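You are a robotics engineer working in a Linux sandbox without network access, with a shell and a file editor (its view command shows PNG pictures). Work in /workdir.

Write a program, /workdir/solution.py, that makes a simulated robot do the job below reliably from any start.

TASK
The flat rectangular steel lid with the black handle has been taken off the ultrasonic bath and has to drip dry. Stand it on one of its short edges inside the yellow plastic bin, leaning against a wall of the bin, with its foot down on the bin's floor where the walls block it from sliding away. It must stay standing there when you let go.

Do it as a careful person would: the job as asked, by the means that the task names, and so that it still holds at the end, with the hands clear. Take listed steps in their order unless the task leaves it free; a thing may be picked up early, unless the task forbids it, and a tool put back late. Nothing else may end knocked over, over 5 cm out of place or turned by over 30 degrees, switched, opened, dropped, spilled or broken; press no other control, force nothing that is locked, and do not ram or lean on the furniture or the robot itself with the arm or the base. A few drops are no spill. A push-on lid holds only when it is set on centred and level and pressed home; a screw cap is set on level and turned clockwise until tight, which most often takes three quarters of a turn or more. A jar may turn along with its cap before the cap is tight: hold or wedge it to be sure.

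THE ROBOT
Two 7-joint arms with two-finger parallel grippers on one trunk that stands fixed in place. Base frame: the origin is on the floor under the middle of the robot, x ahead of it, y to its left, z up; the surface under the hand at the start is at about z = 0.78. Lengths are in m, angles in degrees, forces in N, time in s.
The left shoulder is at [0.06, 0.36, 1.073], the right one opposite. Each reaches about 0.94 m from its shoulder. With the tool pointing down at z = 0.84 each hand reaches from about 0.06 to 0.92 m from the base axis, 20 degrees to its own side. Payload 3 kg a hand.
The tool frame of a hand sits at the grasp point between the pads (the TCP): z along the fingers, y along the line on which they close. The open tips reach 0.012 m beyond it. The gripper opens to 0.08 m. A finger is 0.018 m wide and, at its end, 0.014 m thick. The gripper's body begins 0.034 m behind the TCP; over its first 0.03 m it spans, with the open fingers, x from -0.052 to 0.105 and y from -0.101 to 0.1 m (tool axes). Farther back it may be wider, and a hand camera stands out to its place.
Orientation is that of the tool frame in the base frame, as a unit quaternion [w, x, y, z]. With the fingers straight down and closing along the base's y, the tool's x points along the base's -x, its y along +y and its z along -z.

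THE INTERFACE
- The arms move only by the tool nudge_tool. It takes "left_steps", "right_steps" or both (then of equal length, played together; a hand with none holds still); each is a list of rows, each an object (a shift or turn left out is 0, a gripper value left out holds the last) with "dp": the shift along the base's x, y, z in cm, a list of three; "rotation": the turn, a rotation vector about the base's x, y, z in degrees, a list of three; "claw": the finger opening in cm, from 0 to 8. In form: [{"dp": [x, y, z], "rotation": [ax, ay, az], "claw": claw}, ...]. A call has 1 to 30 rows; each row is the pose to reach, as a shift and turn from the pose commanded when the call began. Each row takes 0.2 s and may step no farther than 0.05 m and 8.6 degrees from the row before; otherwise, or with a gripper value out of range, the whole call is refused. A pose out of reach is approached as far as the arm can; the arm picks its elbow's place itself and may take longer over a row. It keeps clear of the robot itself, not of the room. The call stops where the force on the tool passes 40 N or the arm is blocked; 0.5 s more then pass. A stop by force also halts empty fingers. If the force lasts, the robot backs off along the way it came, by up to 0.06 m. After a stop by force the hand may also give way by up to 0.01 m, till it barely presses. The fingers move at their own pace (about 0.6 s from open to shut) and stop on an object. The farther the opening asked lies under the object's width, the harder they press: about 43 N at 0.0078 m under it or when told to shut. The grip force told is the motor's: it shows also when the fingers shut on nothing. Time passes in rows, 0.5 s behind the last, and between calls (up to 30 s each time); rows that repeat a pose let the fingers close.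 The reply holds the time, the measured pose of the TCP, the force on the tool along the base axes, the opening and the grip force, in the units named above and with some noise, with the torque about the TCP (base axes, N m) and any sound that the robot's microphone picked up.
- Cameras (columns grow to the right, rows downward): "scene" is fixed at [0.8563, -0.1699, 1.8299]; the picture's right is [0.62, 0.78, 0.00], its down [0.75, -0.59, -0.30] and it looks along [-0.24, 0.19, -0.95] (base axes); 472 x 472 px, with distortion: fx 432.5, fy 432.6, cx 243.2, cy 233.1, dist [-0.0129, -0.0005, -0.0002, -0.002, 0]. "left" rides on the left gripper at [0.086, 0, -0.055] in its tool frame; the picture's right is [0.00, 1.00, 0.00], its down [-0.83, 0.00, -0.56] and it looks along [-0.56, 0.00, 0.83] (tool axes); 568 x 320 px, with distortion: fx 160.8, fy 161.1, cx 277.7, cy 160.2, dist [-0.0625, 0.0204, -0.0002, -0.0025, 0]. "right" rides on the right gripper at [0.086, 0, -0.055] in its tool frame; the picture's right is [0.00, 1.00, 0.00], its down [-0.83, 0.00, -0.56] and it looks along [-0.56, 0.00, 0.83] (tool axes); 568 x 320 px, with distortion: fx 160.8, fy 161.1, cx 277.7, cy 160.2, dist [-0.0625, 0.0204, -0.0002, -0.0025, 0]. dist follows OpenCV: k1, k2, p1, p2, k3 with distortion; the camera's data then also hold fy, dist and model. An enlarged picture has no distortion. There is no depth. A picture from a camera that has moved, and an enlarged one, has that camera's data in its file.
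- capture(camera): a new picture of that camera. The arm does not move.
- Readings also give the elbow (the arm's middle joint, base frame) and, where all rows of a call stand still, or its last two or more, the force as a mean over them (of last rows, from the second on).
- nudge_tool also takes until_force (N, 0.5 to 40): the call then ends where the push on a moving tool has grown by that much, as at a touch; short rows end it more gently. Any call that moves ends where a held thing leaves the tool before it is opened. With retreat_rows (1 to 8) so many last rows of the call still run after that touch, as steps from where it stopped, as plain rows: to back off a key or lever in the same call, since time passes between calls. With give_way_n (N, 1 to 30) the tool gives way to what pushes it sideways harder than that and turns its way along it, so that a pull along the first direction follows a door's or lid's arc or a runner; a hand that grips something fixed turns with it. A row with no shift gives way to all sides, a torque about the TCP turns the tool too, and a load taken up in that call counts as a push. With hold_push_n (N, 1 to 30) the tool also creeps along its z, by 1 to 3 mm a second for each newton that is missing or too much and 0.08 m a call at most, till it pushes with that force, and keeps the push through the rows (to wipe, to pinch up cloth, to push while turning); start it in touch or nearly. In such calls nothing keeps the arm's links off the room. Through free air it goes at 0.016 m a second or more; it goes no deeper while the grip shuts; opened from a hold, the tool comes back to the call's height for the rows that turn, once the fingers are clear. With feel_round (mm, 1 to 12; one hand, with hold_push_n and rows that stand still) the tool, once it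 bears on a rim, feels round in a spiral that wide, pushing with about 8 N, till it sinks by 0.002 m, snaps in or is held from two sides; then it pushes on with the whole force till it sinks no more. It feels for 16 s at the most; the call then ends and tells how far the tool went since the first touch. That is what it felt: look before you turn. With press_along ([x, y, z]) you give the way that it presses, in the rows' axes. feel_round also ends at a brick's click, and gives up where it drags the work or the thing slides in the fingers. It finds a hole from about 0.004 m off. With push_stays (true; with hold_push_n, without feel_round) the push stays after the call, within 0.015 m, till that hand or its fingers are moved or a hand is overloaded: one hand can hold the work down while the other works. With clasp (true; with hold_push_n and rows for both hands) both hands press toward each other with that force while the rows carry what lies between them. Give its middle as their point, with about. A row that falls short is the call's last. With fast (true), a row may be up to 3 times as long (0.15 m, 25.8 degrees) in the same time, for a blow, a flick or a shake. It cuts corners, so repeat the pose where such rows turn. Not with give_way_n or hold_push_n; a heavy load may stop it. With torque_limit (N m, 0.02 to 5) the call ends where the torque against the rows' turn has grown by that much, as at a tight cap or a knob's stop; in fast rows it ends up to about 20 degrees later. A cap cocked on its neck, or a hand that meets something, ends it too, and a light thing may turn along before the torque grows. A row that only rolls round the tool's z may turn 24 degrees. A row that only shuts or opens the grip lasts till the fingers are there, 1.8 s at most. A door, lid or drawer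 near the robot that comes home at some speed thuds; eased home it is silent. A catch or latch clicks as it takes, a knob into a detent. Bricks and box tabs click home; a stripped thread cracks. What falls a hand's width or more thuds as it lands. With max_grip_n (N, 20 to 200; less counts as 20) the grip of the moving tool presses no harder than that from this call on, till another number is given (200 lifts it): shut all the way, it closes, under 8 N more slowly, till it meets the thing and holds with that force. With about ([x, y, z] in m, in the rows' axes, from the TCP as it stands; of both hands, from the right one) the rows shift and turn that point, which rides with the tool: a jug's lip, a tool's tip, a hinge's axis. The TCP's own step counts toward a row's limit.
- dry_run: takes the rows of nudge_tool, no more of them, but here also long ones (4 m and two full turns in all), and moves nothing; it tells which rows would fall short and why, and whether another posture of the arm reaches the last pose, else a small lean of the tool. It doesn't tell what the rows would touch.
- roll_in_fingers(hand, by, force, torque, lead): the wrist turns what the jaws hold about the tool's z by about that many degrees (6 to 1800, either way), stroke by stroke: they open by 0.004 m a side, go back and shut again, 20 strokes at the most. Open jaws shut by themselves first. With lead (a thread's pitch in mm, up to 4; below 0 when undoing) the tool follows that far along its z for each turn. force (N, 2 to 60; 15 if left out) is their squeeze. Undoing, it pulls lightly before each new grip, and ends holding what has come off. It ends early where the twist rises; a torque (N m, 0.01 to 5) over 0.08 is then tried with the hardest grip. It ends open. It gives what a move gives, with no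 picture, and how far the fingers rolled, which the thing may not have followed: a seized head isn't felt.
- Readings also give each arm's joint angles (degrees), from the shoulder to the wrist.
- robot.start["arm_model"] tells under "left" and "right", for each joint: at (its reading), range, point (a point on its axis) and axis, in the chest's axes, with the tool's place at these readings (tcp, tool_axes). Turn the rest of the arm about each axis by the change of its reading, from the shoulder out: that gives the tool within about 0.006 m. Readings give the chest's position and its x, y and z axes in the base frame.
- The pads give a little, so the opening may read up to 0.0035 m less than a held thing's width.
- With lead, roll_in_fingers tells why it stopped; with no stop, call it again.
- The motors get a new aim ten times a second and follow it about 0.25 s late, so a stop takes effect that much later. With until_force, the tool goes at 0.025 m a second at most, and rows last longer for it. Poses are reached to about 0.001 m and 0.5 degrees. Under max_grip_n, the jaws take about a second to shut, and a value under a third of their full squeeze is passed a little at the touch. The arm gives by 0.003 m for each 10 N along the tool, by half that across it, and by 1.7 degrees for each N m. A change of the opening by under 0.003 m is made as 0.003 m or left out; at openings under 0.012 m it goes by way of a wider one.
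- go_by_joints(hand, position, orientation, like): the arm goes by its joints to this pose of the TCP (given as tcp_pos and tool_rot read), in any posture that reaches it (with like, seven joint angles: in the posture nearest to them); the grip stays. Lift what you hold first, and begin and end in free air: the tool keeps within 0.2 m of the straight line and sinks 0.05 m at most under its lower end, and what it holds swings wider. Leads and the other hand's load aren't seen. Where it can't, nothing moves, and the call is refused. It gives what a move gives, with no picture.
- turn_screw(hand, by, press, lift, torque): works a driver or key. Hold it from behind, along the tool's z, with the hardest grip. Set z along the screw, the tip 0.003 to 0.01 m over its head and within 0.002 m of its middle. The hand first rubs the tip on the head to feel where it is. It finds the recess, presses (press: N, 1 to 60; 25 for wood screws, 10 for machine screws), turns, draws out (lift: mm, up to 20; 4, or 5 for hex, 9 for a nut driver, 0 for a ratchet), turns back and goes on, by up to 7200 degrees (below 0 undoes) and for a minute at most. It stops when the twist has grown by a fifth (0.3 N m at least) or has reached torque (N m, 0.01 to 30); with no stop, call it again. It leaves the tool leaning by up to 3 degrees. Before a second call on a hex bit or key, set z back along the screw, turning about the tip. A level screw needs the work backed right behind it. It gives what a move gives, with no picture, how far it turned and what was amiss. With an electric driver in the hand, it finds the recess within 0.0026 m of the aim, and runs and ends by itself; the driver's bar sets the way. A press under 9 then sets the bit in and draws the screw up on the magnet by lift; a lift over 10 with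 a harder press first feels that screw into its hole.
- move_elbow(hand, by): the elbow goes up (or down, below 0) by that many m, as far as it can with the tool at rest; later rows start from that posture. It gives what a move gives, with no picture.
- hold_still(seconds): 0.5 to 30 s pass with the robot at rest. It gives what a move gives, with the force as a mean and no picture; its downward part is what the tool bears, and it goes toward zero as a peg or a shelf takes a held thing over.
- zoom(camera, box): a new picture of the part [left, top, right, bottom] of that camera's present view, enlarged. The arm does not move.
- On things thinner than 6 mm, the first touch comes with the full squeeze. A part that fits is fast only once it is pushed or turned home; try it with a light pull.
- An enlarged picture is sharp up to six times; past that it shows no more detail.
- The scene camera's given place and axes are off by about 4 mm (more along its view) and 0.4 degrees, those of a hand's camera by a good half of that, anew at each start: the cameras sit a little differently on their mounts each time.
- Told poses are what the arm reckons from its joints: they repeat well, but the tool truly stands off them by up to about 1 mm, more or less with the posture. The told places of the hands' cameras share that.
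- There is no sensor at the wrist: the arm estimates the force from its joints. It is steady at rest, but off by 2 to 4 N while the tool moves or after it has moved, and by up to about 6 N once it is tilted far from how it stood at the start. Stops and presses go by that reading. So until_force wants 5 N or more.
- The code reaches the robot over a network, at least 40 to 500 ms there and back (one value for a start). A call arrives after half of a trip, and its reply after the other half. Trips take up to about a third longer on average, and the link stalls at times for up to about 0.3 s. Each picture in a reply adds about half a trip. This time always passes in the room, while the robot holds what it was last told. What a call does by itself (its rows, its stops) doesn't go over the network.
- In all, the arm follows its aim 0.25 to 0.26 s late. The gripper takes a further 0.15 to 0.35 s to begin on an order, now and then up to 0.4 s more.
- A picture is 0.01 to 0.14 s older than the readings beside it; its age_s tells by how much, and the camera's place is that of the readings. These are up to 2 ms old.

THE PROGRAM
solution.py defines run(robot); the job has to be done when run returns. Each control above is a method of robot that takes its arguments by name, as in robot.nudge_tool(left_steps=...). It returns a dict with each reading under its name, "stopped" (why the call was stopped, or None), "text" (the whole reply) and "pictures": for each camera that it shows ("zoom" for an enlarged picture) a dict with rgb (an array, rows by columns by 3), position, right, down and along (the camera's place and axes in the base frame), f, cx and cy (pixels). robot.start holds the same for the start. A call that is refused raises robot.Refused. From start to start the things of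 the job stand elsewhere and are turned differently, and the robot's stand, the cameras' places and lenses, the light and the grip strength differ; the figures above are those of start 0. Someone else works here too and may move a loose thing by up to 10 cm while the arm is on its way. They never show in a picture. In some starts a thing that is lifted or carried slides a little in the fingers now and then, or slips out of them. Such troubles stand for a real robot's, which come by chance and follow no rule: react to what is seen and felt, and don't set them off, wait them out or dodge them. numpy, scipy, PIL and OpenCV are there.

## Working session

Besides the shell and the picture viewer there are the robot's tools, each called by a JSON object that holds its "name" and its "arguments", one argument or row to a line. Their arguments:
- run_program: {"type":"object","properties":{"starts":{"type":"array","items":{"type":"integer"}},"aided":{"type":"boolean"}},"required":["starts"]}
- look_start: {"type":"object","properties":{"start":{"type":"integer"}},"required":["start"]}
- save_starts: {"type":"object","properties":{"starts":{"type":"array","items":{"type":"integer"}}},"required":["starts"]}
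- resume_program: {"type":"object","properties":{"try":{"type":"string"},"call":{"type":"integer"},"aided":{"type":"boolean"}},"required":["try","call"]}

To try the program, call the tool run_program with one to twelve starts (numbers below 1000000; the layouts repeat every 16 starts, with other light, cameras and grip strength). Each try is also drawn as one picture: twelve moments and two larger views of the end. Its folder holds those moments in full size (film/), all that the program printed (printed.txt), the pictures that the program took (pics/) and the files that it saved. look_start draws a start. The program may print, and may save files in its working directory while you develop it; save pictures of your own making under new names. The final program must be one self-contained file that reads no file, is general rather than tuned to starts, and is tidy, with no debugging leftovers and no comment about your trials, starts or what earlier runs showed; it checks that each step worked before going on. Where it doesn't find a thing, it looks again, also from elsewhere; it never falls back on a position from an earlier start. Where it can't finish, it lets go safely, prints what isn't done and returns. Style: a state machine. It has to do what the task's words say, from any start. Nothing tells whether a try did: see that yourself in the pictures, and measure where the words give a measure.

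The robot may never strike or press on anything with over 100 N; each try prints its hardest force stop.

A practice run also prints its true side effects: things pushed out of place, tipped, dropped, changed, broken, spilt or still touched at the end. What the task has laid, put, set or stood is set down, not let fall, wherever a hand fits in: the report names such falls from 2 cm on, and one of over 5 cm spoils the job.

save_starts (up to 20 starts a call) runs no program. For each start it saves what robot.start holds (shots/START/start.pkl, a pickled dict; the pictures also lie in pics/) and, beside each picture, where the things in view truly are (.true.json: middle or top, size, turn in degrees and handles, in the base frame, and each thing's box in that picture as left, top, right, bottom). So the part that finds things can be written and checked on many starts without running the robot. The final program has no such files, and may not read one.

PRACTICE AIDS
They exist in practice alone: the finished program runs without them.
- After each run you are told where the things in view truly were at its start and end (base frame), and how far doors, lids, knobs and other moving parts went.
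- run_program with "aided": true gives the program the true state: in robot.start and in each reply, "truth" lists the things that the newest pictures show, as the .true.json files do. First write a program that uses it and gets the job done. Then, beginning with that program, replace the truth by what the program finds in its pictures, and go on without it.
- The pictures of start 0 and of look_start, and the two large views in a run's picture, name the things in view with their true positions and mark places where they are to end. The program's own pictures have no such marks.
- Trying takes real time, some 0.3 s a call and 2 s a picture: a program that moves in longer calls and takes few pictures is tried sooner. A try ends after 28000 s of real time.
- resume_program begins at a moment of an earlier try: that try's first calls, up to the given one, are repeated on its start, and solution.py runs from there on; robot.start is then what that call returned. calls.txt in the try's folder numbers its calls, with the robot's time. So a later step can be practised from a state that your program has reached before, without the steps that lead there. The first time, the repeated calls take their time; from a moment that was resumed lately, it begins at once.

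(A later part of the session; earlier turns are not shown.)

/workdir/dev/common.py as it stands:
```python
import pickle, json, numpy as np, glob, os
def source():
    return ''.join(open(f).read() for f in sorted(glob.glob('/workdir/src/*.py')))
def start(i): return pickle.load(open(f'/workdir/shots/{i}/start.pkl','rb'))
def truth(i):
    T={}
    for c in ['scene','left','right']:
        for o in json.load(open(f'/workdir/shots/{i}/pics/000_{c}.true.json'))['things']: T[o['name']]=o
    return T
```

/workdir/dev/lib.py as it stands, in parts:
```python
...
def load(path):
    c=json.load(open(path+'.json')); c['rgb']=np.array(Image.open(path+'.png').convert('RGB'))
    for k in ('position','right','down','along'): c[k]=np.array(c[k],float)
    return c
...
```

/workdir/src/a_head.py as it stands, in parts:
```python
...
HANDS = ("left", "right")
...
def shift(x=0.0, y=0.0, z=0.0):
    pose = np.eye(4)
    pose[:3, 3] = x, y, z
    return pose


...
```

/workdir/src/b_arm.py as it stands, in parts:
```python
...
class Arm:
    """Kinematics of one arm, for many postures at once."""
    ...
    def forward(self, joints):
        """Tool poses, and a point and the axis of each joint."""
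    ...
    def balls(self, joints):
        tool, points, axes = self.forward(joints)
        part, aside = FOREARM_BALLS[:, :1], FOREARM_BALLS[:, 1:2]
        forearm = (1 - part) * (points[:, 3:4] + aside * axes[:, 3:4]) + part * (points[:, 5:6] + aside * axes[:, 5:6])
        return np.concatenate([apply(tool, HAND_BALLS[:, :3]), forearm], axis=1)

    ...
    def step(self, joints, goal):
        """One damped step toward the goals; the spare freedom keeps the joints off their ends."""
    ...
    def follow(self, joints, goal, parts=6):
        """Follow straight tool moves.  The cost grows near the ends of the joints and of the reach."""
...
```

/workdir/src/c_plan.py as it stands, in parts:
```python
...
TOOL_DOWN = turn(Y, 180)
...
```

```bash
cd /workdir; ls runs/011_start24 runs/011_start24/film; python -c "
import json
for i in (8,12,13):
    T={}
    for c in ['scene','left','right']:
        for o in json.load(open(f'shots/{i}/pics/000_{c}.true.json'))['things']: T[o['name']]=o
    print(i)
    for n,o in T.items(): print('  ',n,o.get('centre',o.get('top')),o.get('size'),o.get('yaw'))
"; grep -B3 ^Setback runs/011_start24/out.txt | cut -c1-220 | head -60
```

```text
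runs/011_start24:
calls.txt
cases.pkl
film
film.png
log.pkl
out.txt
pics
printed.txt
solution.py

runs/011_start24/film:
00_0s.png
01_22s.png
02_56s.png
03_75s.png
04_97s.png
05_116s.png
06_158s.png
07_189s.png
08_243s.png
09_285s.png
10_375s.png
11_398s.png
8
   bath lid [0.723, 0.248, 0.796] [0.262, 0.168, 0.031] -68.0
   parts bin [0.825, -0.113, 0.842] [0.15, 0.235, 0.125] -10.0
   valve spring [0.722, -0.412, 0.805] [0.021, 0.021, 0.042] 30.0
   engine valve [0.78, -0.412, 0.835] [0.027, 0.027, 0.102] -90.0
   long steel tray [0.75, -0.386, 0.791] [0.26, 0.13, 0.022] -90.0
12
   bath lid [0.739, 0.288, 0.796] [0.262, 0.168, 0.031] 3.0
   parts bin [0.759, 0.036, 0.842] [0.15, 0.235, 0.125] 128.0
13
   bath lid [0.791, 0.061, 0.796] [0.262, 0.168, 0.031] -4.0
   parts bin [0.833, -0.168, 0.842] [0.15, 0.235, 0.125] 76.0
   valve spring [0.744, -0.422, 0.805] [0.021, 0.021, 0.042] -50.0
  #19 nudge_tool t=19.0 left n=2 p=[0.7225, 0.2494, 0.8052] F=[-2.0, -0.2, 2.2] w=0.0076 g=21.2 q=[5, 42, 5, 98, -5, 40, -56] 
STATE lift
  #20 nudge_tool t=20.7 left n=11 p=[0.7222, 0.2497, 0.8714] F=[-1.7, -0.1, -0.8] w=0.0 g=16.0 q=[4, 35, 6, 99, -4, 46, -56] stopped in row 6 (left hand): the held thing left the tool; the commanded pose is now the measu
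Setback in lift: the left hand did not arrive: stopped in row 6 (left hand): the held thing left the tool; the commanded pose is now the measured one
--
    #62 fit_bin slr 0.74 0.74 [0.826, -0.11, 0.78] hd -10 sl 0.0  ERR [1.2 3.1 0.5] -0.1
    #62 fit_bin slr 0.63 0.63 [0.827, -0.107, 0.78] hd 171 sl -0.0  ERR [1.9 5.7 0.5] 0.9
  #63 nudge_tool t=70.9 right n=20 p=[0.7371, 0.0771, 1.0544] F=[-1.7, -3.3, 1.1] w=0.0 g=16.2 q=[24, 33, 9, 87, 71, 28, -4] stopped in row 4 (right hand): the held thing left the tool; the commanded pose is now the meas
Setback in carry: the right hand did not arrive: stopped in row 4 (right hand): the held thing left the tool; the commanded pose is now the measured one
--
  #86 nudge_tool t=102.4 left n=2 p=[0.7117, 0.1195, 0.8055] F=[-1.3, 0.2, 1.5] w=0.0076 g=21.2 q=[3, 48, 20, 90, -21, 45, -75]  hardest press of base, trunk or arm so far: 37 N stops so far: 3
STATE lift
  #87 nudge_tool t=104.8 left n=11 p=[0.7041, 0.1353, 0.9314] F=[-0.3, -2.3, -0.1] w=0.0 g=14.9 q=[-1, 34, 24, 94, -16, 55, -78] stopped in row 9 (left hand): the held thing left the tool; the commanded pose is now the m
Setback in lift: the left hand did not arrive: stopped in row 9 (left hand): the held thing left the tool; the commanded pose is now the measured one
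--
    #129 fit_bin slr 0.75 0.75 [0.83, -0.114, 0.78] hd -10 sl 0.0  ERR [3.7 2.6 0.5] 0.0
    #129 fit_bin slr 0.62 0.62 [0.828, -0.112, 0.78] hd 171 sl -0.0  ERR [2.1 5.1 0.5] 1.4
  #130 nudge_tool t=162.5 right n=19 p=[0.6843, -0.0886, 1.0779] F=[-2.2, -0.3, 1.7] w=0.0 g=12.3 q=[100, 54, -81, 117, 54, 17, 98]  hardest press of base, trunk or arm so far: 37 N stops so far: 5
Setback in carry: the lid has slipped out
--
    #168 fit_held_lid slr 0.77 0.85/0.63/0.86 [0.703, 0.121, 0.992] hd -140 sl 30.2 slid [ 0.2 -0.6 -0.7] [-0.2  0.   0.2] ERR [-0.4  1.  -1.3] 0.4
  #169 nudge_tool t=209.6 right n=2 p=[0.5832, 0.0192, 1.0832] F=[-0.7, -3.6, 0.6] w=0.0551 g=0.0 q=[152, -32, -99, 128, 51, -31, 20]  hardest press of base, trunk or arm so far: 37 N stops so far: 11
  #170 nudge_tool t=212.5 right n=6 p=[0.62, 0.05, 1.0553] F=[-2.0, -1.8, 2.2] w=0.0551 g=0.2 q=[164, -40, -109, 118, 49, -33, 15]  hardest press of base, trunk or arm so far: 37 N stops so far: 11
Setback in hand_over: the right hand did not arrive: out of reach
--
STATE lower
    #252 fit_held_lid slr 0.83 0.84/0.79/0.86 [0.767, -0.101, 1.009] hd 170 sl 38.5 slid [ 3.5 -0.2 -1.3] [ 0.4 -0.2  0.5] ERR [ 1.8  3.4 -2. ] -0.2
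    #252 fit_bin slr 0.61 0.61 [0.825, -0.115, 0.78] hd -10 sl 0.0  ERR [-1.4  1.8  0.5] 0.3
Setback in lower: the bin is no longer where it stood
--
  #259 nudge_tool t=342.0 left n=2 p=[0.4998, 0.3792, 1.1907] F=[-0.5, 0.1, 0.7] w=0.0314 g=0.1 q=[-37, -25, 28, 124, 12, 79, -13]  hardest press of base, trunk or arm so far: 37 N stops so far: 11
    #262 fit_held_lid slr 0.73 0.69/0.68/0.84 [0.708, 0.121, 0.992] hd -100 sl 29.9 slid [-3.4 -0.2  1.3] [-0.1  0.1 -0.1] ERR [-0.3  2.8 -1.7] -0.2
  #263 nudge_tool t=346.8 left n=19 p=[0.6875, 0.1926, 1.0879] F=[-1.0, -0.8, 0.4] w=0.0314 g=0.1 q=[-22, 19, 35, 98, 18, 64, -84] stopped in row 18 (left hand): the arm was blocked; the commanded pose is now the measure
Setback in put_back: the left hand did not arrive: stopped in row 18 (left hand): the arm was blocked; the commanded pose is now the measured one
```

View /workdir/shots/8/pics/000_scene.png

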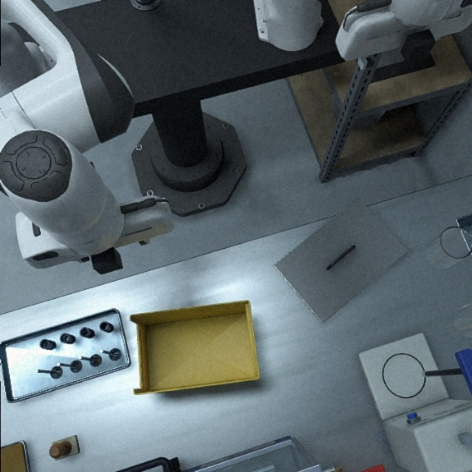

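```bash
cd /workdir; for d in runs/01[01]_start*; do f=$d/out.txt; [ -f $f ] || f=$d/printed.txt; echo $d $(grep -o 'w=0.00[4-9][0-9]* g=[0-9.]*' $f | awk '{print $1" "$2}' | uniq | head -8 | tr '\n' ';') slips=$(grep -c 'Setback.*\(left the tool\|slipped\)' $f); done; grep -h leant runs/011_start2[48]/out.txt runs/011_start2[48]/printed.txt | cut -c1-330 | head -12
```

```text
runs/010_start16 slips=0
runs/010_start17 slips=0
runs/010_start18 slips=0
runs/010_start19 slips=0
runs/010_start20 slips=0
runs/010_start21 slips=0
runs/010_start22 slips=0
runs/010_start23 slips=0
runs/011_start24 w=0.0076 g=21.2;w=0.0076 g=20.9;w=0.0073 g=21.5;w=0.0059 g=21.2;w=0.0076 g=21.2;w=0.0076 g=20.9;w=0.0076 g=21.2;w=0.0076 g=20.5; slips=4
runs/011_start25 w=0.0074 g=41.3;w=0.0071 g=41.2;w=0.0071 g=41.1;w=0.006 g=41.0;w=0.0057 g=40.9;w=0.0057 g=40.8;w=0.0057 g=40.7;w=0.0057 g=41.1; slips=0
runs/011_start26 w=0.0074 g=43.9;w=0.0074 g=43.4;w=0.0058 g=43.7;w=0.0058 g=44.6;w=0.0058 g=44.1;w=0.0058 g=44.0;w=0.0058 g=43.6; slips=0
runs/011_start27 w=0.0072 g=24.4;w=0.0076 g=24.0;w=0.0072 g=23.9;w=0.0072 g=23.6;w=0.0058 g=23.9;w=0.0058 g=23.7;w=0.0058 g=23.5;w=0.0058 g=23.8; slips=1
runs/011_start28 w=0.0075 g=36.4;w=0.0072 g=35.8;w=0.0072 g=36.1;w=0.0072 g=36.2;w=0.0072 g=36.4;w=0.0072 g=35.9;w=0.0072 g=36.2;w=0.0072 g=36.5; slips=0
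runs/011_start29 w=0.0077 g=27.9;w=0.0077 g=28.5;w=0.0077 g=28.4;w=0.0077 g=28.3;w=0.0059 g=28.4;w=0.0059 g=27.6;w=0.0059 g=28.5;w=0.0059 g=28.4; slips=2
runs/011_start30 w=0.0074 g=31.9;w=0.0074 g=31.7;w=0.0074 g=31.8;w=0.0059 g=31.9;w=0.0059 g=31.6;w=0.0059 g=31.5;w=0.0059 g=31.1;w=0.0059 g=31.7; slips=0
runs/011_start31 w=0.0073 g=44.2;w=0.0069 g=44.7;w=0.0069 g=44.0;w=0.0059 g=44.0;w=0.0059 g=43.8; slips=0
  #58 nudge_tool t=68.0 left n=19 p=[0.7421, 0.2583, 1.0842] F=[-1.2, -1.2, 0.4] w=0.0323 g=0.1 q=[-16, 27, 23, 84, 18, 72, -91] stopped in row 5 (left hand): the arm was blocked; the commanded pose is now the measured one the left forearm leant on something, up to 28 N stops so far: 1 stopped in row 5 (left hand): the arm was b
  #59 go_by_joints t=69.1 left n=0 p=[0.7385, 0.2566, 1.0848] F=[-0.6, -0.4, -0.7] w=0.0323 g=0.1 q=[-16, 26, 22, 85, 18, 72, -89] stopped (left hand): the arm was blocked (forearm on something outside); the commanded pose is now the measured one the left forearm leant on something, up to 20 N stops so far: 2 stopped (left hand)
  #63 nudge_tool t=70.9 right n=20 p=[0.7371, 0.0771, 1.0544] F=[-1.7, -3.3, 1.1] w=0.0 g=16.2 q=[24, 33, 9, 87, 71, 28, -4] stopped in row 4 (right hand): the held thing left the tool; the commanded pose is now the measured one the left forearm leant on something, up to 16 N heard: thud stops so far: 2 stopped in row 4 (right h
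  #64 hold_still t=72.5  the left forearm leant on something, up to 14 N stops so far: 2
  #65 nudge_tool t=74.6 left n=6 p=[0.7378, 0.259, 1.0977] F=[-1.9, -1.1, -0.1] w=0.0323 g=0.0 q=[-11, 26, 16, 83, 21, 74, -90] stopped in row 4 (left hand): the arm was blocked (forearm on something outside); the commanded pose is now the measured one the left forearm leant on something, up to 41 N hardest press of base, trunk 
  #125 nudge_tool t=155.7 left n=19 p=[0.7535, 0.2529, 1.08] F=[-0.2, -2.7, 0.3] w=0.0317 g=0.1 q=[-24, 33, 35, 79, 11, 73, -90] stopped in row 4 (left hand): the arm was blocked; the commanded pose is now the measured one the left forearm leant on something, up to 40 N hardest press of base, trunk or arm so far: 37 N stops so f
  #126 go_by_joints t=157.5 left n=0 p=[0.7588, 0.2434, 1.078] F=[-2.1, -0.2, -1.3] w=0.0317 g=0.1 q=[-22, 35, 34, 77, 10, 73, -87] stopped (left hand): the arm was blocked (forearm on something outside); the commanded pose is now the measured one the left forearm leant on something, up to 34 N heard: thud hardest press of base,
  #133 nudge_tool t=167.7 left n=17 p=[0.7675, 0.2683, 1.1391] F=[-1.7, -0.2, -0.8] w=0.0317 g=0.0 q=[-21, 36, 33, 65, 9, 84, -84] stopped in row 3 (left hand): the arm was blocked; the commanded pose is now the measured one the left forearm leant on something, up to 38 N hardest press of base, trunk or arm so far: 37 N stops so
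  #134 go_by_joints t=169.1 left n=0 p=[0.7433, 0.2647, 1.1438] F=[-0.7, -1.0, 0.8] w=0.0317 g=0.0 q=[-20, 30, 31, 72, 7, 82, -75] stopped (left hand): the arm was blocked; the commanded pose is now the measured one the left forearm leant on something, up to 33 N hardest press of base, trunk or arm so far: 37 N stops so far: 7 s
  #137 nudge_tool t=176.9 right n=20 p=[0.5, -0.2793, 1.1701] F=[-1.6, -0.3, 0.5] w=0.032 g=0.0 q=[135, 31, -135, 125, 22, 79, -9]  the left forearm leant on something, up to 5 N hardest press of base, trunk or arm so far: 37 N stops so far: 7
  #138 nudge_tool t=177.8 left n=15 p=[0.7416, 0.2621, 1.1425] F=[-0.2, -1.5, 0.0] w=0.0317 g=0.0 q=[-20, 29, 31, 73, 7, 82, -74] stopped in row 2 (left hand): the arm was blocked; the commanded pose is now the measured one the left forearm leant on something, up to 18 N hardest press of base, trunk or arm so far: 37 N stops so 
  #139 go_by_joints t=178.8 left n=0 p=[0.74, 0.2613, 1.14] F=[-0.3, -1.4, -0.4] w=0.0317 g=0.0 q=[-20, 29, 31, 74, 7, 82, -74] stopped (left hand): the arm was blocked (forearm on something outside); the commanded pose is now the measured one the left forearm leant on something, up to 28 N hardest press of base, trunk or arm so
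```

```bash
cd /workdir; for s in 27 29; do grep -B3 '^Setback' runs/011_start$s/out.txt | cut -c1-200; echo; done; for d in runs/010_start*; do echo $d; cut -c1-160 $d/printed.txt | grep -i -m4 'grip\|slip\|left the\|g=' ; done | head -50
```

```text
  #14 nudge_tool t=14.9 left n=2 p=[0.8025, 0.2708, 0.8762] F=[-0.1, 0.8, 0.8] w=0.0324 g=0.1 q=[5, 48, 3, 74, -3, 57, -52] 
  #15 nudge_tool t=18.4 left n=6 p=[0.802, 0.2716, 0.8046] F=[-0.4, 0.6, 1.1] w=0.0324 g=0.1 q=[5, 56, 3, 72, -3, 52, -52] 
    #18 fit_lying_lid slr 0.35 0.13/0.45/0.72 [0.789, 0.254, 0.783] hd -60 sl 0.0  ERR [-22.4  37.1  -0.5] 0.5
Setback in grasp: the lid is no longer where it lay
--
  #39 nudge_tool t=45.0 left n=2 p=[0.8102, 0.2131, 0.8057] F=[-0.2, -2.2, 2.5] w=0.0072 g=24.4 q=[7, 59, 6, 66, -6, 55, -47] 
STATE lift
  #40 nudge_tool t=46.7 left n=11 p=[0.8065, 0.2211, 0.8671] F=[0.6, -1.0, 1.2] w=0.0 g=17.6 q=[6, 52, 6, 69, -6, 59, -48] stopped in row 5 (left hand): the held thing left the tool; the commanded pos
Setback in lift: the left hand did not arrive: stopped in row 5 (left hand): the held thing left the tool; the commanded pose is now the measured one
--
STATE lower
    #85 fit_held_lid slr 0.72 0.63/0.69/0.85 [0.89, -0.08, 1.006] hd -131 sl 38.3 slid [-3.4 -0.5  2.9] [ 0.5  0.2 -0.3] ERR [ 1.7 -1.1 -2.8] 0.1
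    #85 fit_bin slr 0.62 0.62 [0.925, -0.036, 0.78] hd 48 sl -0.0  ERR [ 1.4 -3.3  0.5] 0.1
Setback in lower: the bin is no longer where it stood

  #9 nudge_tool t=9.7 left n=2 p=[0.5001, 0.3793, 1.1898] F=[1.4, 0.7, -0.9] w=0.0319 g=0.0 q=[0, -22, -2, 124, -1, 78, -2] 
  #10 nudge_tool t=13.7 left n=17 p=[0.7806, 0.062, 0.8736] F=[-1.1, 1.4, -0.2] w=0.0319 g=0.1 q=[19, 49, 5, 76, -11, 43, 26] 
    #13 fit_lying_lid slr 0.35 0.38/0.19/0.58 [0.8, 0.04, 0.783] hd -4 sl 0.0  ERR [-82.1   4.1  -0.5] -0.7
Setback in grasp: the lid is no longer where it lay
--
  #34 nudge_tool t=41.2 left n=2 p=[0.8804, 0.035, 0.8075] F=[0.6, 3.4, 3.5] w=0.0077 g=27.9 q=[4, 81, 33, 48, -42, 21, -143] 
STATE lift
  #35 nudge_tool t=42.9 left n=11 p=[0.8843, 0.0446, 0.8773] F=[-0.1, 0.8, 1.0] w=0.0 g=19.3 q=[1, 72, 35, 56, -42, 23, -141] stopped in row 6 (left hand): the held thing left the tool; the commanded 
Setback in lift: the left hand did not arrive: stopped in row 6 (left hand): the held thing left the tool; the commanded pose is now the measured one
--
STATE lower
    #80 fit_held_lid slr 0.80 0.80/0.75/0.85 [0.818, -0.225, 1.007] hd -103 sl 38.8 slid [-0.   0.1  1.6] [ 0.7  0.1 -0.9] ERR [-0.1 -0.6 -1.7] -0.5
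    #80 fit_bin slr 0.59 0.59 [0.835, -0.169, 0.78] hd 76 sl 0.0  ERR [ 2.4 -1.1  0.5] 0.2
Setback in lower: the bin is no longer where it stood
--
  #91 nudge_tool t=121.9 right n=2 p=[0.8633, -0.3276, 1.0785] F=[1.1, -0.2, -1.3] w=0.0059 g=27.9 q=[-12, 51, 7, 52, 48, 77, -4] 
    #94 fit_held_lid slr 0.79 0.81/0.74/0.81 [0.821, -0.226, 1.009] hd -104 sl 38.4 slid [-0.  -0.1  0.1] [-0.2  0.  -0.4] ERR [ 0.6  0.1 -1.7] -0.7
    #94 fit_bin slr 0.60 0.60 [0.835, -0.169, 0.78] hd 76 sl 0.0  ERR [ 2.4 -1.   0.5] 0.2
Setback in lower: the bin is no longer where it stood
--
STATE lower
    #104 fit_held_lid slr 0.78 0.81/0.72/0.82 [0.821, -0.224, 1.008] hd -105 sl 38.3 slid [-0.2 -0.1  0.8] [ 0.2 -0.8  0.1] ERR [-0.1 -0.1 -1.4] -0.3
    #104 fit_bin slr 0.59 0.59 [0.835, -0.169, 0.78] hd 76 sl 0.0  ERR [ 2.2 -1.1  0.5] 0.1
Setback in lower: the bin is no longer where it stood
--
  #144 nudge_tool t=204.8 left n=2 p=[0.889, 0.0278, 0.8074] F=[-1.5, 0.0, 4.4] w=0.0077 g=27.7 q=[4, 90, 50, 36, -58, 29, -144] 
STATE lift
  #145 nudge_tool t=206.4 left n=11 p=[0.8909, 0.0337, 0.8616] F=[1.8, 1.1, 0.2] w=0.0 g=21.6 q=[-1, 82, 50, 46, -59, 30, -140] stopped in row 5 (left hand): the held thing left the tool; the commande
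Setback in lift: the left hand did not arrive: stopped in row 5 (left hand): the held thing left the tool; the commanded pose is now the measured one
--
    #156 fit_bin slr 0.81 0.81 [0.834, -0.167, 0.78] hd 76 sl 0.0  ERR [0.8 0.7 0.5] -0.2
    #156 fit_bin slr 0.73 0.73 [0.832, -0.167, 0.78] hd -104 sl -0.0  ERR [-1.1  1.4  0.5] -0.1
STATE choose
Setback in choose: the arms cannot get the lid from where it lies into the bin
--
    #163 fit_bin slr 0.81 0.81 [0.834, -0.167, 0.78] hd 76 sl 0.0  ERR [0.7 1.  0.5] -0.2
    #163 fit_bin slr 0.72 0.72 [0.832, -0.166, 0.78] hd -104 sl -0.0  ERR [-1.1  1.7  0.5] -0.2
STATE choose
Setback in choose: the arms cannot get the lid from where it lies into the bin

runs/010_start16
runs/010_start17
runs/010_start18
runs/010_start19
runs/010_start20
runs/010_start21
runs/010_start22
runs/010_start23
```

```bash
cd /workdir; grep -A4 -m3 'STATE lift' runs/011_start26/out.txt runs/011_start30/out.txt | cut -c1-210; grep -B1 -A3 'STATE lift' runs/011_start24/out.txt | cut -c1-170; cat dev/slip.py; python - <<'E'
import pickle
L=pickle.load(open('runs/011_start24/log.pkl','rb'))
print(L[20][2]['text'])
E
```

```text
runs/011_start26/out.txt:STATE lift
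runs/011_start26/out.txt-  #20 nudge_tool t=24.9 left n=11 p=[0.8839, 0.1503, 0.9514] F=[-0.4, -0.3, -1.7] w=0.0074 g=43.4 q=[8, 54, 8, 62, 3, 40, -46] 
runs/011_start26/out.txt-  #21 nudge_tool t=28.0 left n=12 p=[0.7534, 0.1306, 1.0116] F=[-0.2, 0.0, -3.3] w=0.0074 g=43.4 q=[-29, 44, 48, 91, 30, 50, -110] 
runs/011_start26/out.txt-STATE hand_over
runs/011_start26/out.txt-  #22 nudge_tool t=29.6 right n=2 p=[0.4998, -0.28, 1.1696] F=[-0.4, 0.7, -1.4] w=0.055 g=0.0 q=[6, -20, 4, 126, 1, 75, 9] 
--
runs/011_start30/out.txt:STATE lift
runs/011_start30/out.txt-  #20 nudge_tool t=30.1 left n=11 p=[0.7255, 0.2582, 0.9501] F=[-0.4, -0.8, -1.7] w=0.0074 g=31.7 q=[1, 27, 11, 101, -21, 49, -102] 
runs/011_start30/out.txt-  #21 nudge_tool t=32.7 left n=8 p=[0.7165, 0.2068, 1.012] F=[-1.3, 0.2, -1.2] w=0.0074 g=31.8 q=[-7, 35, 22, 79, 2, 80, -128] 
runs/011_start30/out.txt-STATE hand_over
runs/011_start30/out.txt-  #22 nudge_tool t=34.4 right n=2 p=[0.4999, -0.2801, 1.1696] F=[0.0, -0.6, 1.7] w=0.055 g=0.0 q=[8, -20, 2, 126, 1, 75, 10] 
  #19 nudge_tool t=19.0 left n=2 p=[0.7225, 0.2494, 0.8052] F=[-2.0, -0.2, 2.2] w=0.0076 g=21.2 q=[5, 42, 5, 98, -5, 40, -56] 
STATE lift
  #20 nudge_tool t=20.7 left n=11 p=[0.7222, 0.2497, 0.8714] F=[-1.7, -0.1, -0.8] w=0.0 g=16.0 q=[4, 35, 6, 99, -4, 46, -56] stopped in row 6 (left hand): the held thing 
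Setback in lift: the left hand did not arrive: stopped in row 6 (left hand): the held thing left the tool; the commanded pose is now the measured one
STATE recover
--
  #42 nudge_tool t=45.4 left n=2 p=[0.7245, 0.2513, 0.805] F=[-0.7, -1.7, 1.7] w=0.0076 g=21.2 q=[4, 43, 6, 97, -7, 41, -56] 
STATE lift
  #43 nudge_tool t=48.2 left n=11 p=[0.7244, 0.2511, 0.9499] F=[-0.3, -1.1, -3.1] w=0.0076 g=20.9 q=[2, 29, 8, 96, -5, 55, -58] 
  #44 nudge_tool t=50.8 left n=10 p=[0.765, 0.2106, 1.012] F=[-1.8, -2.6, -1.5] w=0.0073 g=21.5 q=[-13, 38, 24, 78, 17, 68, -99] 
STATE hand_over
--
  #86 nudge_tool t=102.4 left n=2 p=[0.7117, 0.1195, 0.8055] F=[-1.3, 0.2, 1.5] w=0.0076 g=21.2 q=[3, 48, 20, 90, -21, 45, -75]  hardest press of base, trunk or arm so fa
STATE lift
  #87 nudge_tool t=104.8 left n=11 p=[0.7041, 0.1353, 0.9314] F=[-0.3, -2.3, -0.1] w=0.0 g=14.9 q=[-1, 34, 24, 94, -16, 55, -78] stopped in row 9 (left hand): the held th
Setback in lift: the left hand did not arrive: stopped in row 9 (left hand): the held thing left the tool; the commanded pose is now the measured one
STATE recover
--
  #109 nudge_tool t=133.5 left n=2 p=[0.6989, 0.1341, 0.8049] F=[-0.8, 0.5, 1.6] w=0.0076 g=20.9 q=[0, 46, 22, 96, -23, 42, -74]  hardest press of base, trunk or arm so f
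STATE lift
  #110 nudge_tool t=136.3 left n=11 p=[0.6908, 0.1521, 0.9504] F=[-0.5, -1.5, -0.9] w=0.0076 g=21.2 q=[-5, 30, 27, 98, -16, 56, -79]  hardest press of base, trunk or arm 
  #111 nudge_tool t=138.5 left n=8 p=[0.7659, 0.2111, 1.012] F=[-1.8, -2.1, -1.6] w=0.0076 g=20.5 q=[-20, 41, 35, 78, 8, 68, -95]  hardest press of base, trunk or arm so 
STATE hand_over
--
  #158 nudge_tool t=195.8 left n=2 p=[0.7312, 0.1511, 0.8052] F=[-0.5, -0.8, 2.2] w=0.0076 g=21.0 q=[6, 50, 17, 84, -31, 54, -58]  hardest press of base, trunk or arm so 
STATE lift
  #159 nudge_tool t=198.6 left n=11 p=[0.7251, 0.1697, 0.9505] F=[-0.3, -1.0, -2.8] w=0.0076 g=20.9 q=[3, 36, 20, 87, -26, 65, -64]  hardest press of base, trunk or arm s
  #160 nudge_tool t=201.6 left n=12 p=[0.7121, 0.1277, 1.0113] F=[-0.1, -0.4, -3.0] w=0.0076 g=20.8 q=[-10, 41, 37, 75, -8, 79, -116]  hardest press of base, trunk or arm
STATE hand_over
--
  #229 nudge_tool t=301.9 left n=2 p=[0.7318, 0.1528, 0.805] F=[-0.2, -1.5, 0.6] w=0.0076 g=21.3 q=[3, 49, 17, 88, -18, 46, -69]  hardest press of base, trunk or arm so f
STATE lift
  #230 nudge_tool t=304.7 left n=11 p=[0.7247, 0.173, 0.9494] F=[0.6, -1.3, -1.0] w=0.0076 g=20.7 q=[-1, 33, 20, 91, -13, 58, -72]  hardest press of base, trunk or arm so
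  #231 nudge_tool t=306.9 left n=8 p=[0.7066, 0.1304, 1.0125] F=[0.0, -0.5, -3.5] w=0.0076 g=21.2 q=[-16, 31, 36, 94, 14, 58, -93]  hardest press of base, trunk or arm so
STATE hand_over
import pickle,sys,glob,numpy as np
for d in sys.argv[1:]:
    f=glob.glob(d+'/**/log.pkl',recursive=True)
    if not f: continue
    log=pickle.load(open(f[0],'rb')); out=[]
    for e in log:
        if e['belief'] is not None and e['cam']=='scene':
            B=e['belief']; c=B[:3,3]+0.0125*B[:3,2]
            out.append(f"{e['tag']}{np.round(1000*(np.array(e['T']['bath lid']['centre'])-c)@B[:3,:3]).astype(int).tolist()}")
    print(d,*out)
clock: 20.7
left_tcp_pos: [0.7222, 0.2497, 0.8714]
left_tool_rot: [0.001, 0.562, 0.827, -0.002]
left_force: [-1.7, -0.1, -0.8]
left_ft_torque: [-0.06, -0.24, -0.04]
left_width: 0.0
left_grasp_force: 16.0
left_joint angles: [4.4, 35.2, 5.6, 98.7, -4.2, 46.4, -56.5]
left_elbow: [0.3079, 0.3329, 1.284]
right_tcp_pos: [0.5003, -0.2803, 1.1702]
right_tool_rot: [-0.001, 0.001, 1.0, 0.0]
right_force: [-2.0, -2.0, -0.4]
right_ft_torque: [0.38, -0.22, 0.0]
right_width: 0.0799
right_grasp_force: 0.2
right_joint angles: [13.7, -20.4, -3.0, 125.5, -1.0, 74.9, 11.3]
right_elbow: [0.0289, -0.3721, 1.3981]
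left joints allow a turn about the tool's z of: [180.0, -200.0]
chest position: [0.0001, 0.0002, 1.0731]
chest axes: [[1.0, 0.0, -0.0001], [0.0, 1.0, 0.0], [0.0001, 0.0, 1.0]]
stopped in row 6 (left hand): the held thing left the tool; the commanded pose is now the measured one
```

```bash
cd /workdir; cat dev/t_model.py; cat > dev/t_elbow.py <<'E'
import sys; sys.path.insert(0,'/workdir/dev')
from t_vis import *
def moves(pattern):
    for d in sorted(glob.glob('/workdir/runs/'+pattern)):
        L=pickle.load(open(d+'/log.pkl','rb')); s=L[0][2]; arms={h:Arm(s,h) for h in HANDS}; prev=s
        for n,(name,kw,r) in enumerate(L[1:],1):
            if 'clock' not in r: continue
            if name=='nudge_tool' and not r['stopped']:
                for h in HANDS:
                    if h+'_steps' in kw and len(kw[h+'_steps'])>6:
                        yield d[-7:],n,h,arms[h],np.radians(prev[h+'_joint angles']),np.radians(r[h+'_joint angles']),len(kw[h+'_steps']),r
            prev=r
if __name__=='__main__':
    E=[]
    for d,n,h,arm,q0,q1,k,r in moves(sys.argv[1]):
        goal=arm.forward(q1[None])[0]
        q=arm.follow(q0,goal,8).joints
        e0,e1,e=(arm.forward(x.reshape(1,7))[1][0,3] for x in (q0,q1,q))
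        E.append(np.linalg.norm(e-e1))
        if E[-1]>0.025: print(d,n,h,k,'q0',np.degrees(q0).round().astype(int),'q1',np.degrees(q1).round().astype(int),'pred',np.degrees(q[0]).round().astype(int),'elbow',(1000*e1).round(),(1000*(e-e1)).round())
    print(len(E),np.percentile(E,[50,75,90,95,100])*1000)
E
python dev/t_elbow.py '011_*'
```

```text
import sys; sys.path.insert(0,'/workdir/dev')
from cases import *
P,A,F1,F2=BIN_EDGES
def name(i):
    p=P[i]; w=F1[i]
    wall='long' if abs(w[0])>.5 else ('back' if w[1]>0 else 'front')
    if abs(A[i][2])>.5: return 'vert_'+('back' if p[1]>0 else 'front')+('_hi' if p[2]>.06 else '_lo')
    return wall+('_top' if F2[i][2]>0 else '_base')
N=np.array([name(i) for i in range(len(P))]); R={}; seen={}; S=[]
for c in cases(sys.argv[1],['fit_bin']):
    if not c['zoom']: continue
    seen[c['run']]=seen.get(c['run'],0)+1
    if seen[c['run']]>6: continue
    V=c['V'](); lid=c['args'][1]; T=c['T']['parts bin']; f=fit_bin(V,shift(*T['centre'][:2],.78)@turn(Z,T['yaw']),lid); S.append([*err(f.pose,T),100*score(f)])
    for v in V:
        b=shift(*f.offsets[v.camera])@f.pose
        pts,al,out,keep=bin_outline(v,b); keep&=v.sees(pts)&~v.behind_lid(pts,lid)
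        if keep.sum()<3: continue
        o,st,px=edge_marks(v,Edges('bin','yellow',pts[keep],al[keep],out[keep]),0.008)
        for n in set(N[keep]):
            m=(N[keep]==n)&(st[:,0]>.3)
            if m.sum()>1:
                lo=np.abs(out[keep][m]@b[:3,:3]).mean(0); lo[2]=out[keep][m][:,2].mean()
                R.setdefault(str(n),[]).append([*lo,np.median(o[m,0])*1000,np.mean(st[m,0])])
for k in sorted(R):
    r=np.array(R[k]); x=np.linalg.solve(r[:,:3].T@r[:,:3]+.2*np.eye(3),r[:,:3].T@r[:,3])
    print(k,len(r),f'mean {r[:,3].mean():.1f} sd {r[:,3].std():.1f} strength {r[:,4].mean():.2f}  dxyz',x,'dir',r[:,:3].mean(0))
print(np.mean(S,0),np.std(S,0),np.min(S,0))
start24 165 right 14 q0 [ 135   31 -135  125   22   79   -9] q1 [151 -34 -97 127  53 -33  16] pred [109  20 -72 119 123  13 -19] elbow [ 262. -378. 1329.] [-172.  170.   32.]
start26 40 right 18 q0 [15 45 11 67 45 48  5] q1 [ 92  18 -70 118 136 -15 -16] pred [ 16   6  15 126  92 -29  21] elbow [ 132. -232. 1365.] [ 31. -75.  14.]
160 [  1.1   3.1   5.5   9.3 243.6]
```

```bash
cd /workdir; cat > dev/t_where.py <<'E'
import sys; sys.path.insert(0,'/workdir/dev')
from common import *
for i in range(16):
    T=truth(i); L=T['bath lid']; B=T['parts bin']; print(i,L['centre'][:2],L['yaw'],'bin',B['centre'][:2],B['yaw'])
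for d in sorted(glob.glob('/workdir/runs/01[01]_*')):
    L=pickle.load(open(d+'/log.pkl','rb')); P=[]
    for e in L:
        if isinstance(e,dict): o=e['T'].get('bath lid')
        else:
            t=e[2].get('truth'); o=[o for o in (t['things'] if isinstance(t,dict) else t or []) if o['name']=='bath lid']; o=o and o[0]
        if o:
            if o['centre'][2]>0.8: break
            P.append([*o['centre'][:2],o['yaw']])
    print(d[-7:],np.round(np.array(P[-1])-P[0],3))
E
python dev/t_where.py
```

```text
0 [0.763, 0.251] -154.0 bin [0.744, -0.153] 51.0
1 [0.829, 0.206] 113.0 bin [0.854, -0.134] 45.0
2 [0.895, 0.192] -6.0 bin [0.854, -0.095] 76.0
3 [0.741, 0.333] -6.0 bin [0.82, -0.016] 140.0
4 [0.742, 0.259] -96.0 bin [0.808, -0.105] -111.0
5 [0.766, 0.263] -26.0 bin [0.865, -0.022] 106.0
6 [0.707, 0.297] -3.0 bin [0.732, 0.05] 107.0
7 [0.874, 0.094] 10.0 bin [0.802, -0.139] 92.0
8 [0.723, 0.248] -68.0 bin [0.825, -0.113] -10.0
9 [0.677, 0.088] -4.0 bin [0.755, -0.162] 170.0
10 [0.881, 0.151] -53.0 bin [0.775, -0.167] 175.0
11 [0.803, 0.274] -60.0 bin [0.924, -0.033] -132.0
12 [0.739, 0.288] 3.0 bin [0.759, 0.036] 128.0
13 [0.791, 0.061] -4.0 bin [0.833, -0.168] 76.0
14 [0.724, 0.26] -125.0 bin [0.812, -0.071] 143.0
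15 [0.801, 0.275] 31.0 bin [0.881, -0.017] -81.0
start16 [-0.047 -0.064 13.   ]
start17 [0. 0. 0.]
start18 [-0.084 -0.025  0.   ]
start19 [0. 0. 0.]
start20 [0. 0. 0.]
start21 [-0.011 -0.058  0.   ]
start22 [-0.009  0.095  3.   ]
start23 [-0.07 -0.04  0.  ]
start24 [ 0.002  0.001 -1.   ]
start25 [0.018 0.047 0.   ]
start26 [0.001 0.    0.   ]
start27 [ 0.001 -0.056 -1.   ]
start28 [0.024 0.05  0.   ]
start29 [ 0.1   -0.032  0.   ]
start30 [ 0.002 -0.001  0.   ]
start31 [0.008 0.066 1.   ]
```

```bash
cd /workdir; cat > /tmp/t1.py <<'E'
import sys; sys.path.insert(0,'/workdir/dev')
from t_vis import *
s=start(0); arms={h:Arm(s,h) for h in HANDS}
for i in range(16): print(i,start(i)['left_joint angles'],start(i)['left_elbow'][1],start(i)['right_joint angles'])
a=arms['left']; print(np.degrees(a.low),np.degrees(a.high),a.span)
for P in (shift(.50,.34,1.19),shift(.54,.34,1.19)):
  for seed in ([0,-20,0,124,0,78,0],[-20,-20,15,124,0,78,0],[-40,-20,30,124,0,78,0],[20,-20,-15,124,0,78,0],[40,-20,-30,124,0,78,0]):
    q=np.radians([seed]); 
    for _ in range(30): q=a.step(q,(P@TOOL_DOWN)[None])
    print(np.degrees(q).round(),a.forward(q)[1][0,3]*1000,(a.balls(q)[0,11:13,1]+.058)*1000)
E
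python /tmp/t1.py
```

```text
0 [6.7, -17.3, 3.9, 118.3, 1.2, 79.0, 10.2] 0.3559 [4.4, 1.5, 2.5, 100.1, -0.1, 78.3, 7.0]
1 [5.8, -27.9, 8.1, 139.3, 4.1, 68.4, 11.5] 0.3561 [20.3, -10.9, 6.4, 123.4, 1.3, 67.5, 26.0]
2 [4.8, -5.0, 4.1, 105.7, 0.4, 79.3, 8.7] 0.3499 [14.7, -15.6, 8.7, 115.7, 2.4, 79.8, 22.8]
3 [1.9, -7.7, 2.6, 110.2, 0.4, 77.5, 4.5] 0.355 [18.1, 0.0, 4.5, 102.6, 0.0, 77.5, 22.7]
4 [4.0, -21.1, 6.7, 127.9, 2.5, 73.2, 9.5] 0.3529 [17.4, -13.2, 8.0, 115.8, 1.9, 77.2, 24.7]
5 [-6.2, -8.4, 2.8, 119.9, 0.6, 68.5, -3.5] 0.36 [11.1, 9.7, 4.7, 96.1, -0.8, 74.2, 15.9]
6 [-2.2, -8.2, -0.8, 105.3, -0.1, 83.0, -2.9] 0.3619 [27.0, -3.4, 5.1, 100.9, 0.3, 82.5, 32.0]
7 [5.8, -5.9, 5.4, 112.8, 0.5, 73.0, 10.9] 0.347 [5.6, -0.8, 3.4, 98.4, 0.0, 82.4, 8.9]
8 [-1.4, -18.6, 4.5, 118.6, 1.4, 79.8, 2.7] 0.353 [13.2, 14.5, 4.3, 90.1, -1.2, 75.6, 17.8]
9 [7.5, -17.9, 8.7, 128.5, 2.8, 69.2, 14.8] 0.3499 [5.8, -21.5, 8.3, 118.4, 3.0, 83.0, 13.1]
10 [11.0, 7.4, 4.8, 99.5, -0.7, 73.2, 16.0] 0.3301 [5.9, -22.7, 8.1, 126.3, 3.2, 76.2, 12.6]
11 [2.6, -31.5, 2.5, 132.3, 1.4, 79.2, 4.4] 0.361 [14.7, 10.7, 5.6, 94.9, -1.1, 74.4, 20.5]
12 [0.5, -22.3, -2.4, 120.4, -0.9, 81.9, -1.5] 0.3639 [16.9, -12.0, 7.8, 113.4, 1.5, 78.5, 24.3]
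13 [13.0, 11.2, 4.5, 87.1, -0.9, 81.8, 17.5] 0.3221 [5.8, -18.2, 6.2, 128.8, 2.0, 69.3, 10.9]
14 [6.7, -16.2, 5.0, 114.4, 1.4, 81.8, 11.3] 0.354 [13.6, -11.6, 6.5, 122.2, 1.4, 69.3, 19.5]
15 [-0.9, -10.3, 4.3, 123.2, 0.9, 67.2, 2.9] 0.3539 [14.5, -0.2, 5.0, 99.1, 0.0, 81.2, 19.6]
[-164.  -99. -164.    6. -164.  -33. -209.] [164.  99. 164. 174. 164. 179. 119.] 0.7193826323071351
[[  1. -22.   1. 124.   1.  78.   2.]] [  19.6  358.4 1397.3] [476.4 356.5]
[[-16. -23.  16. 124.   6.  78.  -3.]] [  19.5  324.5 1395.3] [442.1 322.8]
[[-33. -26.  29. 124.  12.  79.  -8.]] [  22.3  287.2 1389.4] [403.5 286.9]
[[ 18. -22. -13. 124.  -5.  78.   7.]] [  22.1  391.9 1396. ] [509.3 390.4]
[[ 35. -25. -27. 124. -11.  79.  12.]] [  27.4  427.3 1391.1] [543.3 427.3]
[[  1. -15.   1. 117.   0.  77.   2.]] [  59.6  357.9 1399.8] [475.9 356. ]
[[-17. -15.  17. 117.   5.  78.  -1.]] [  59.3  334.5 1398.8] [452.3 332.6]
[[-34. -18.  32. 117.   9.  78.  -5.]] [  60.4  307.6 1395.6] [424.7 306.5]
[[ 18. -15. -14. 117.  -4.  78.   6.]] [  61.   381.  1399.1] [498.7 379.3]
[[ 36. -17. -29. 117.  -8.  78.   9.]] [  63.9  406.5 1396.4] [523.4 405.7]
```

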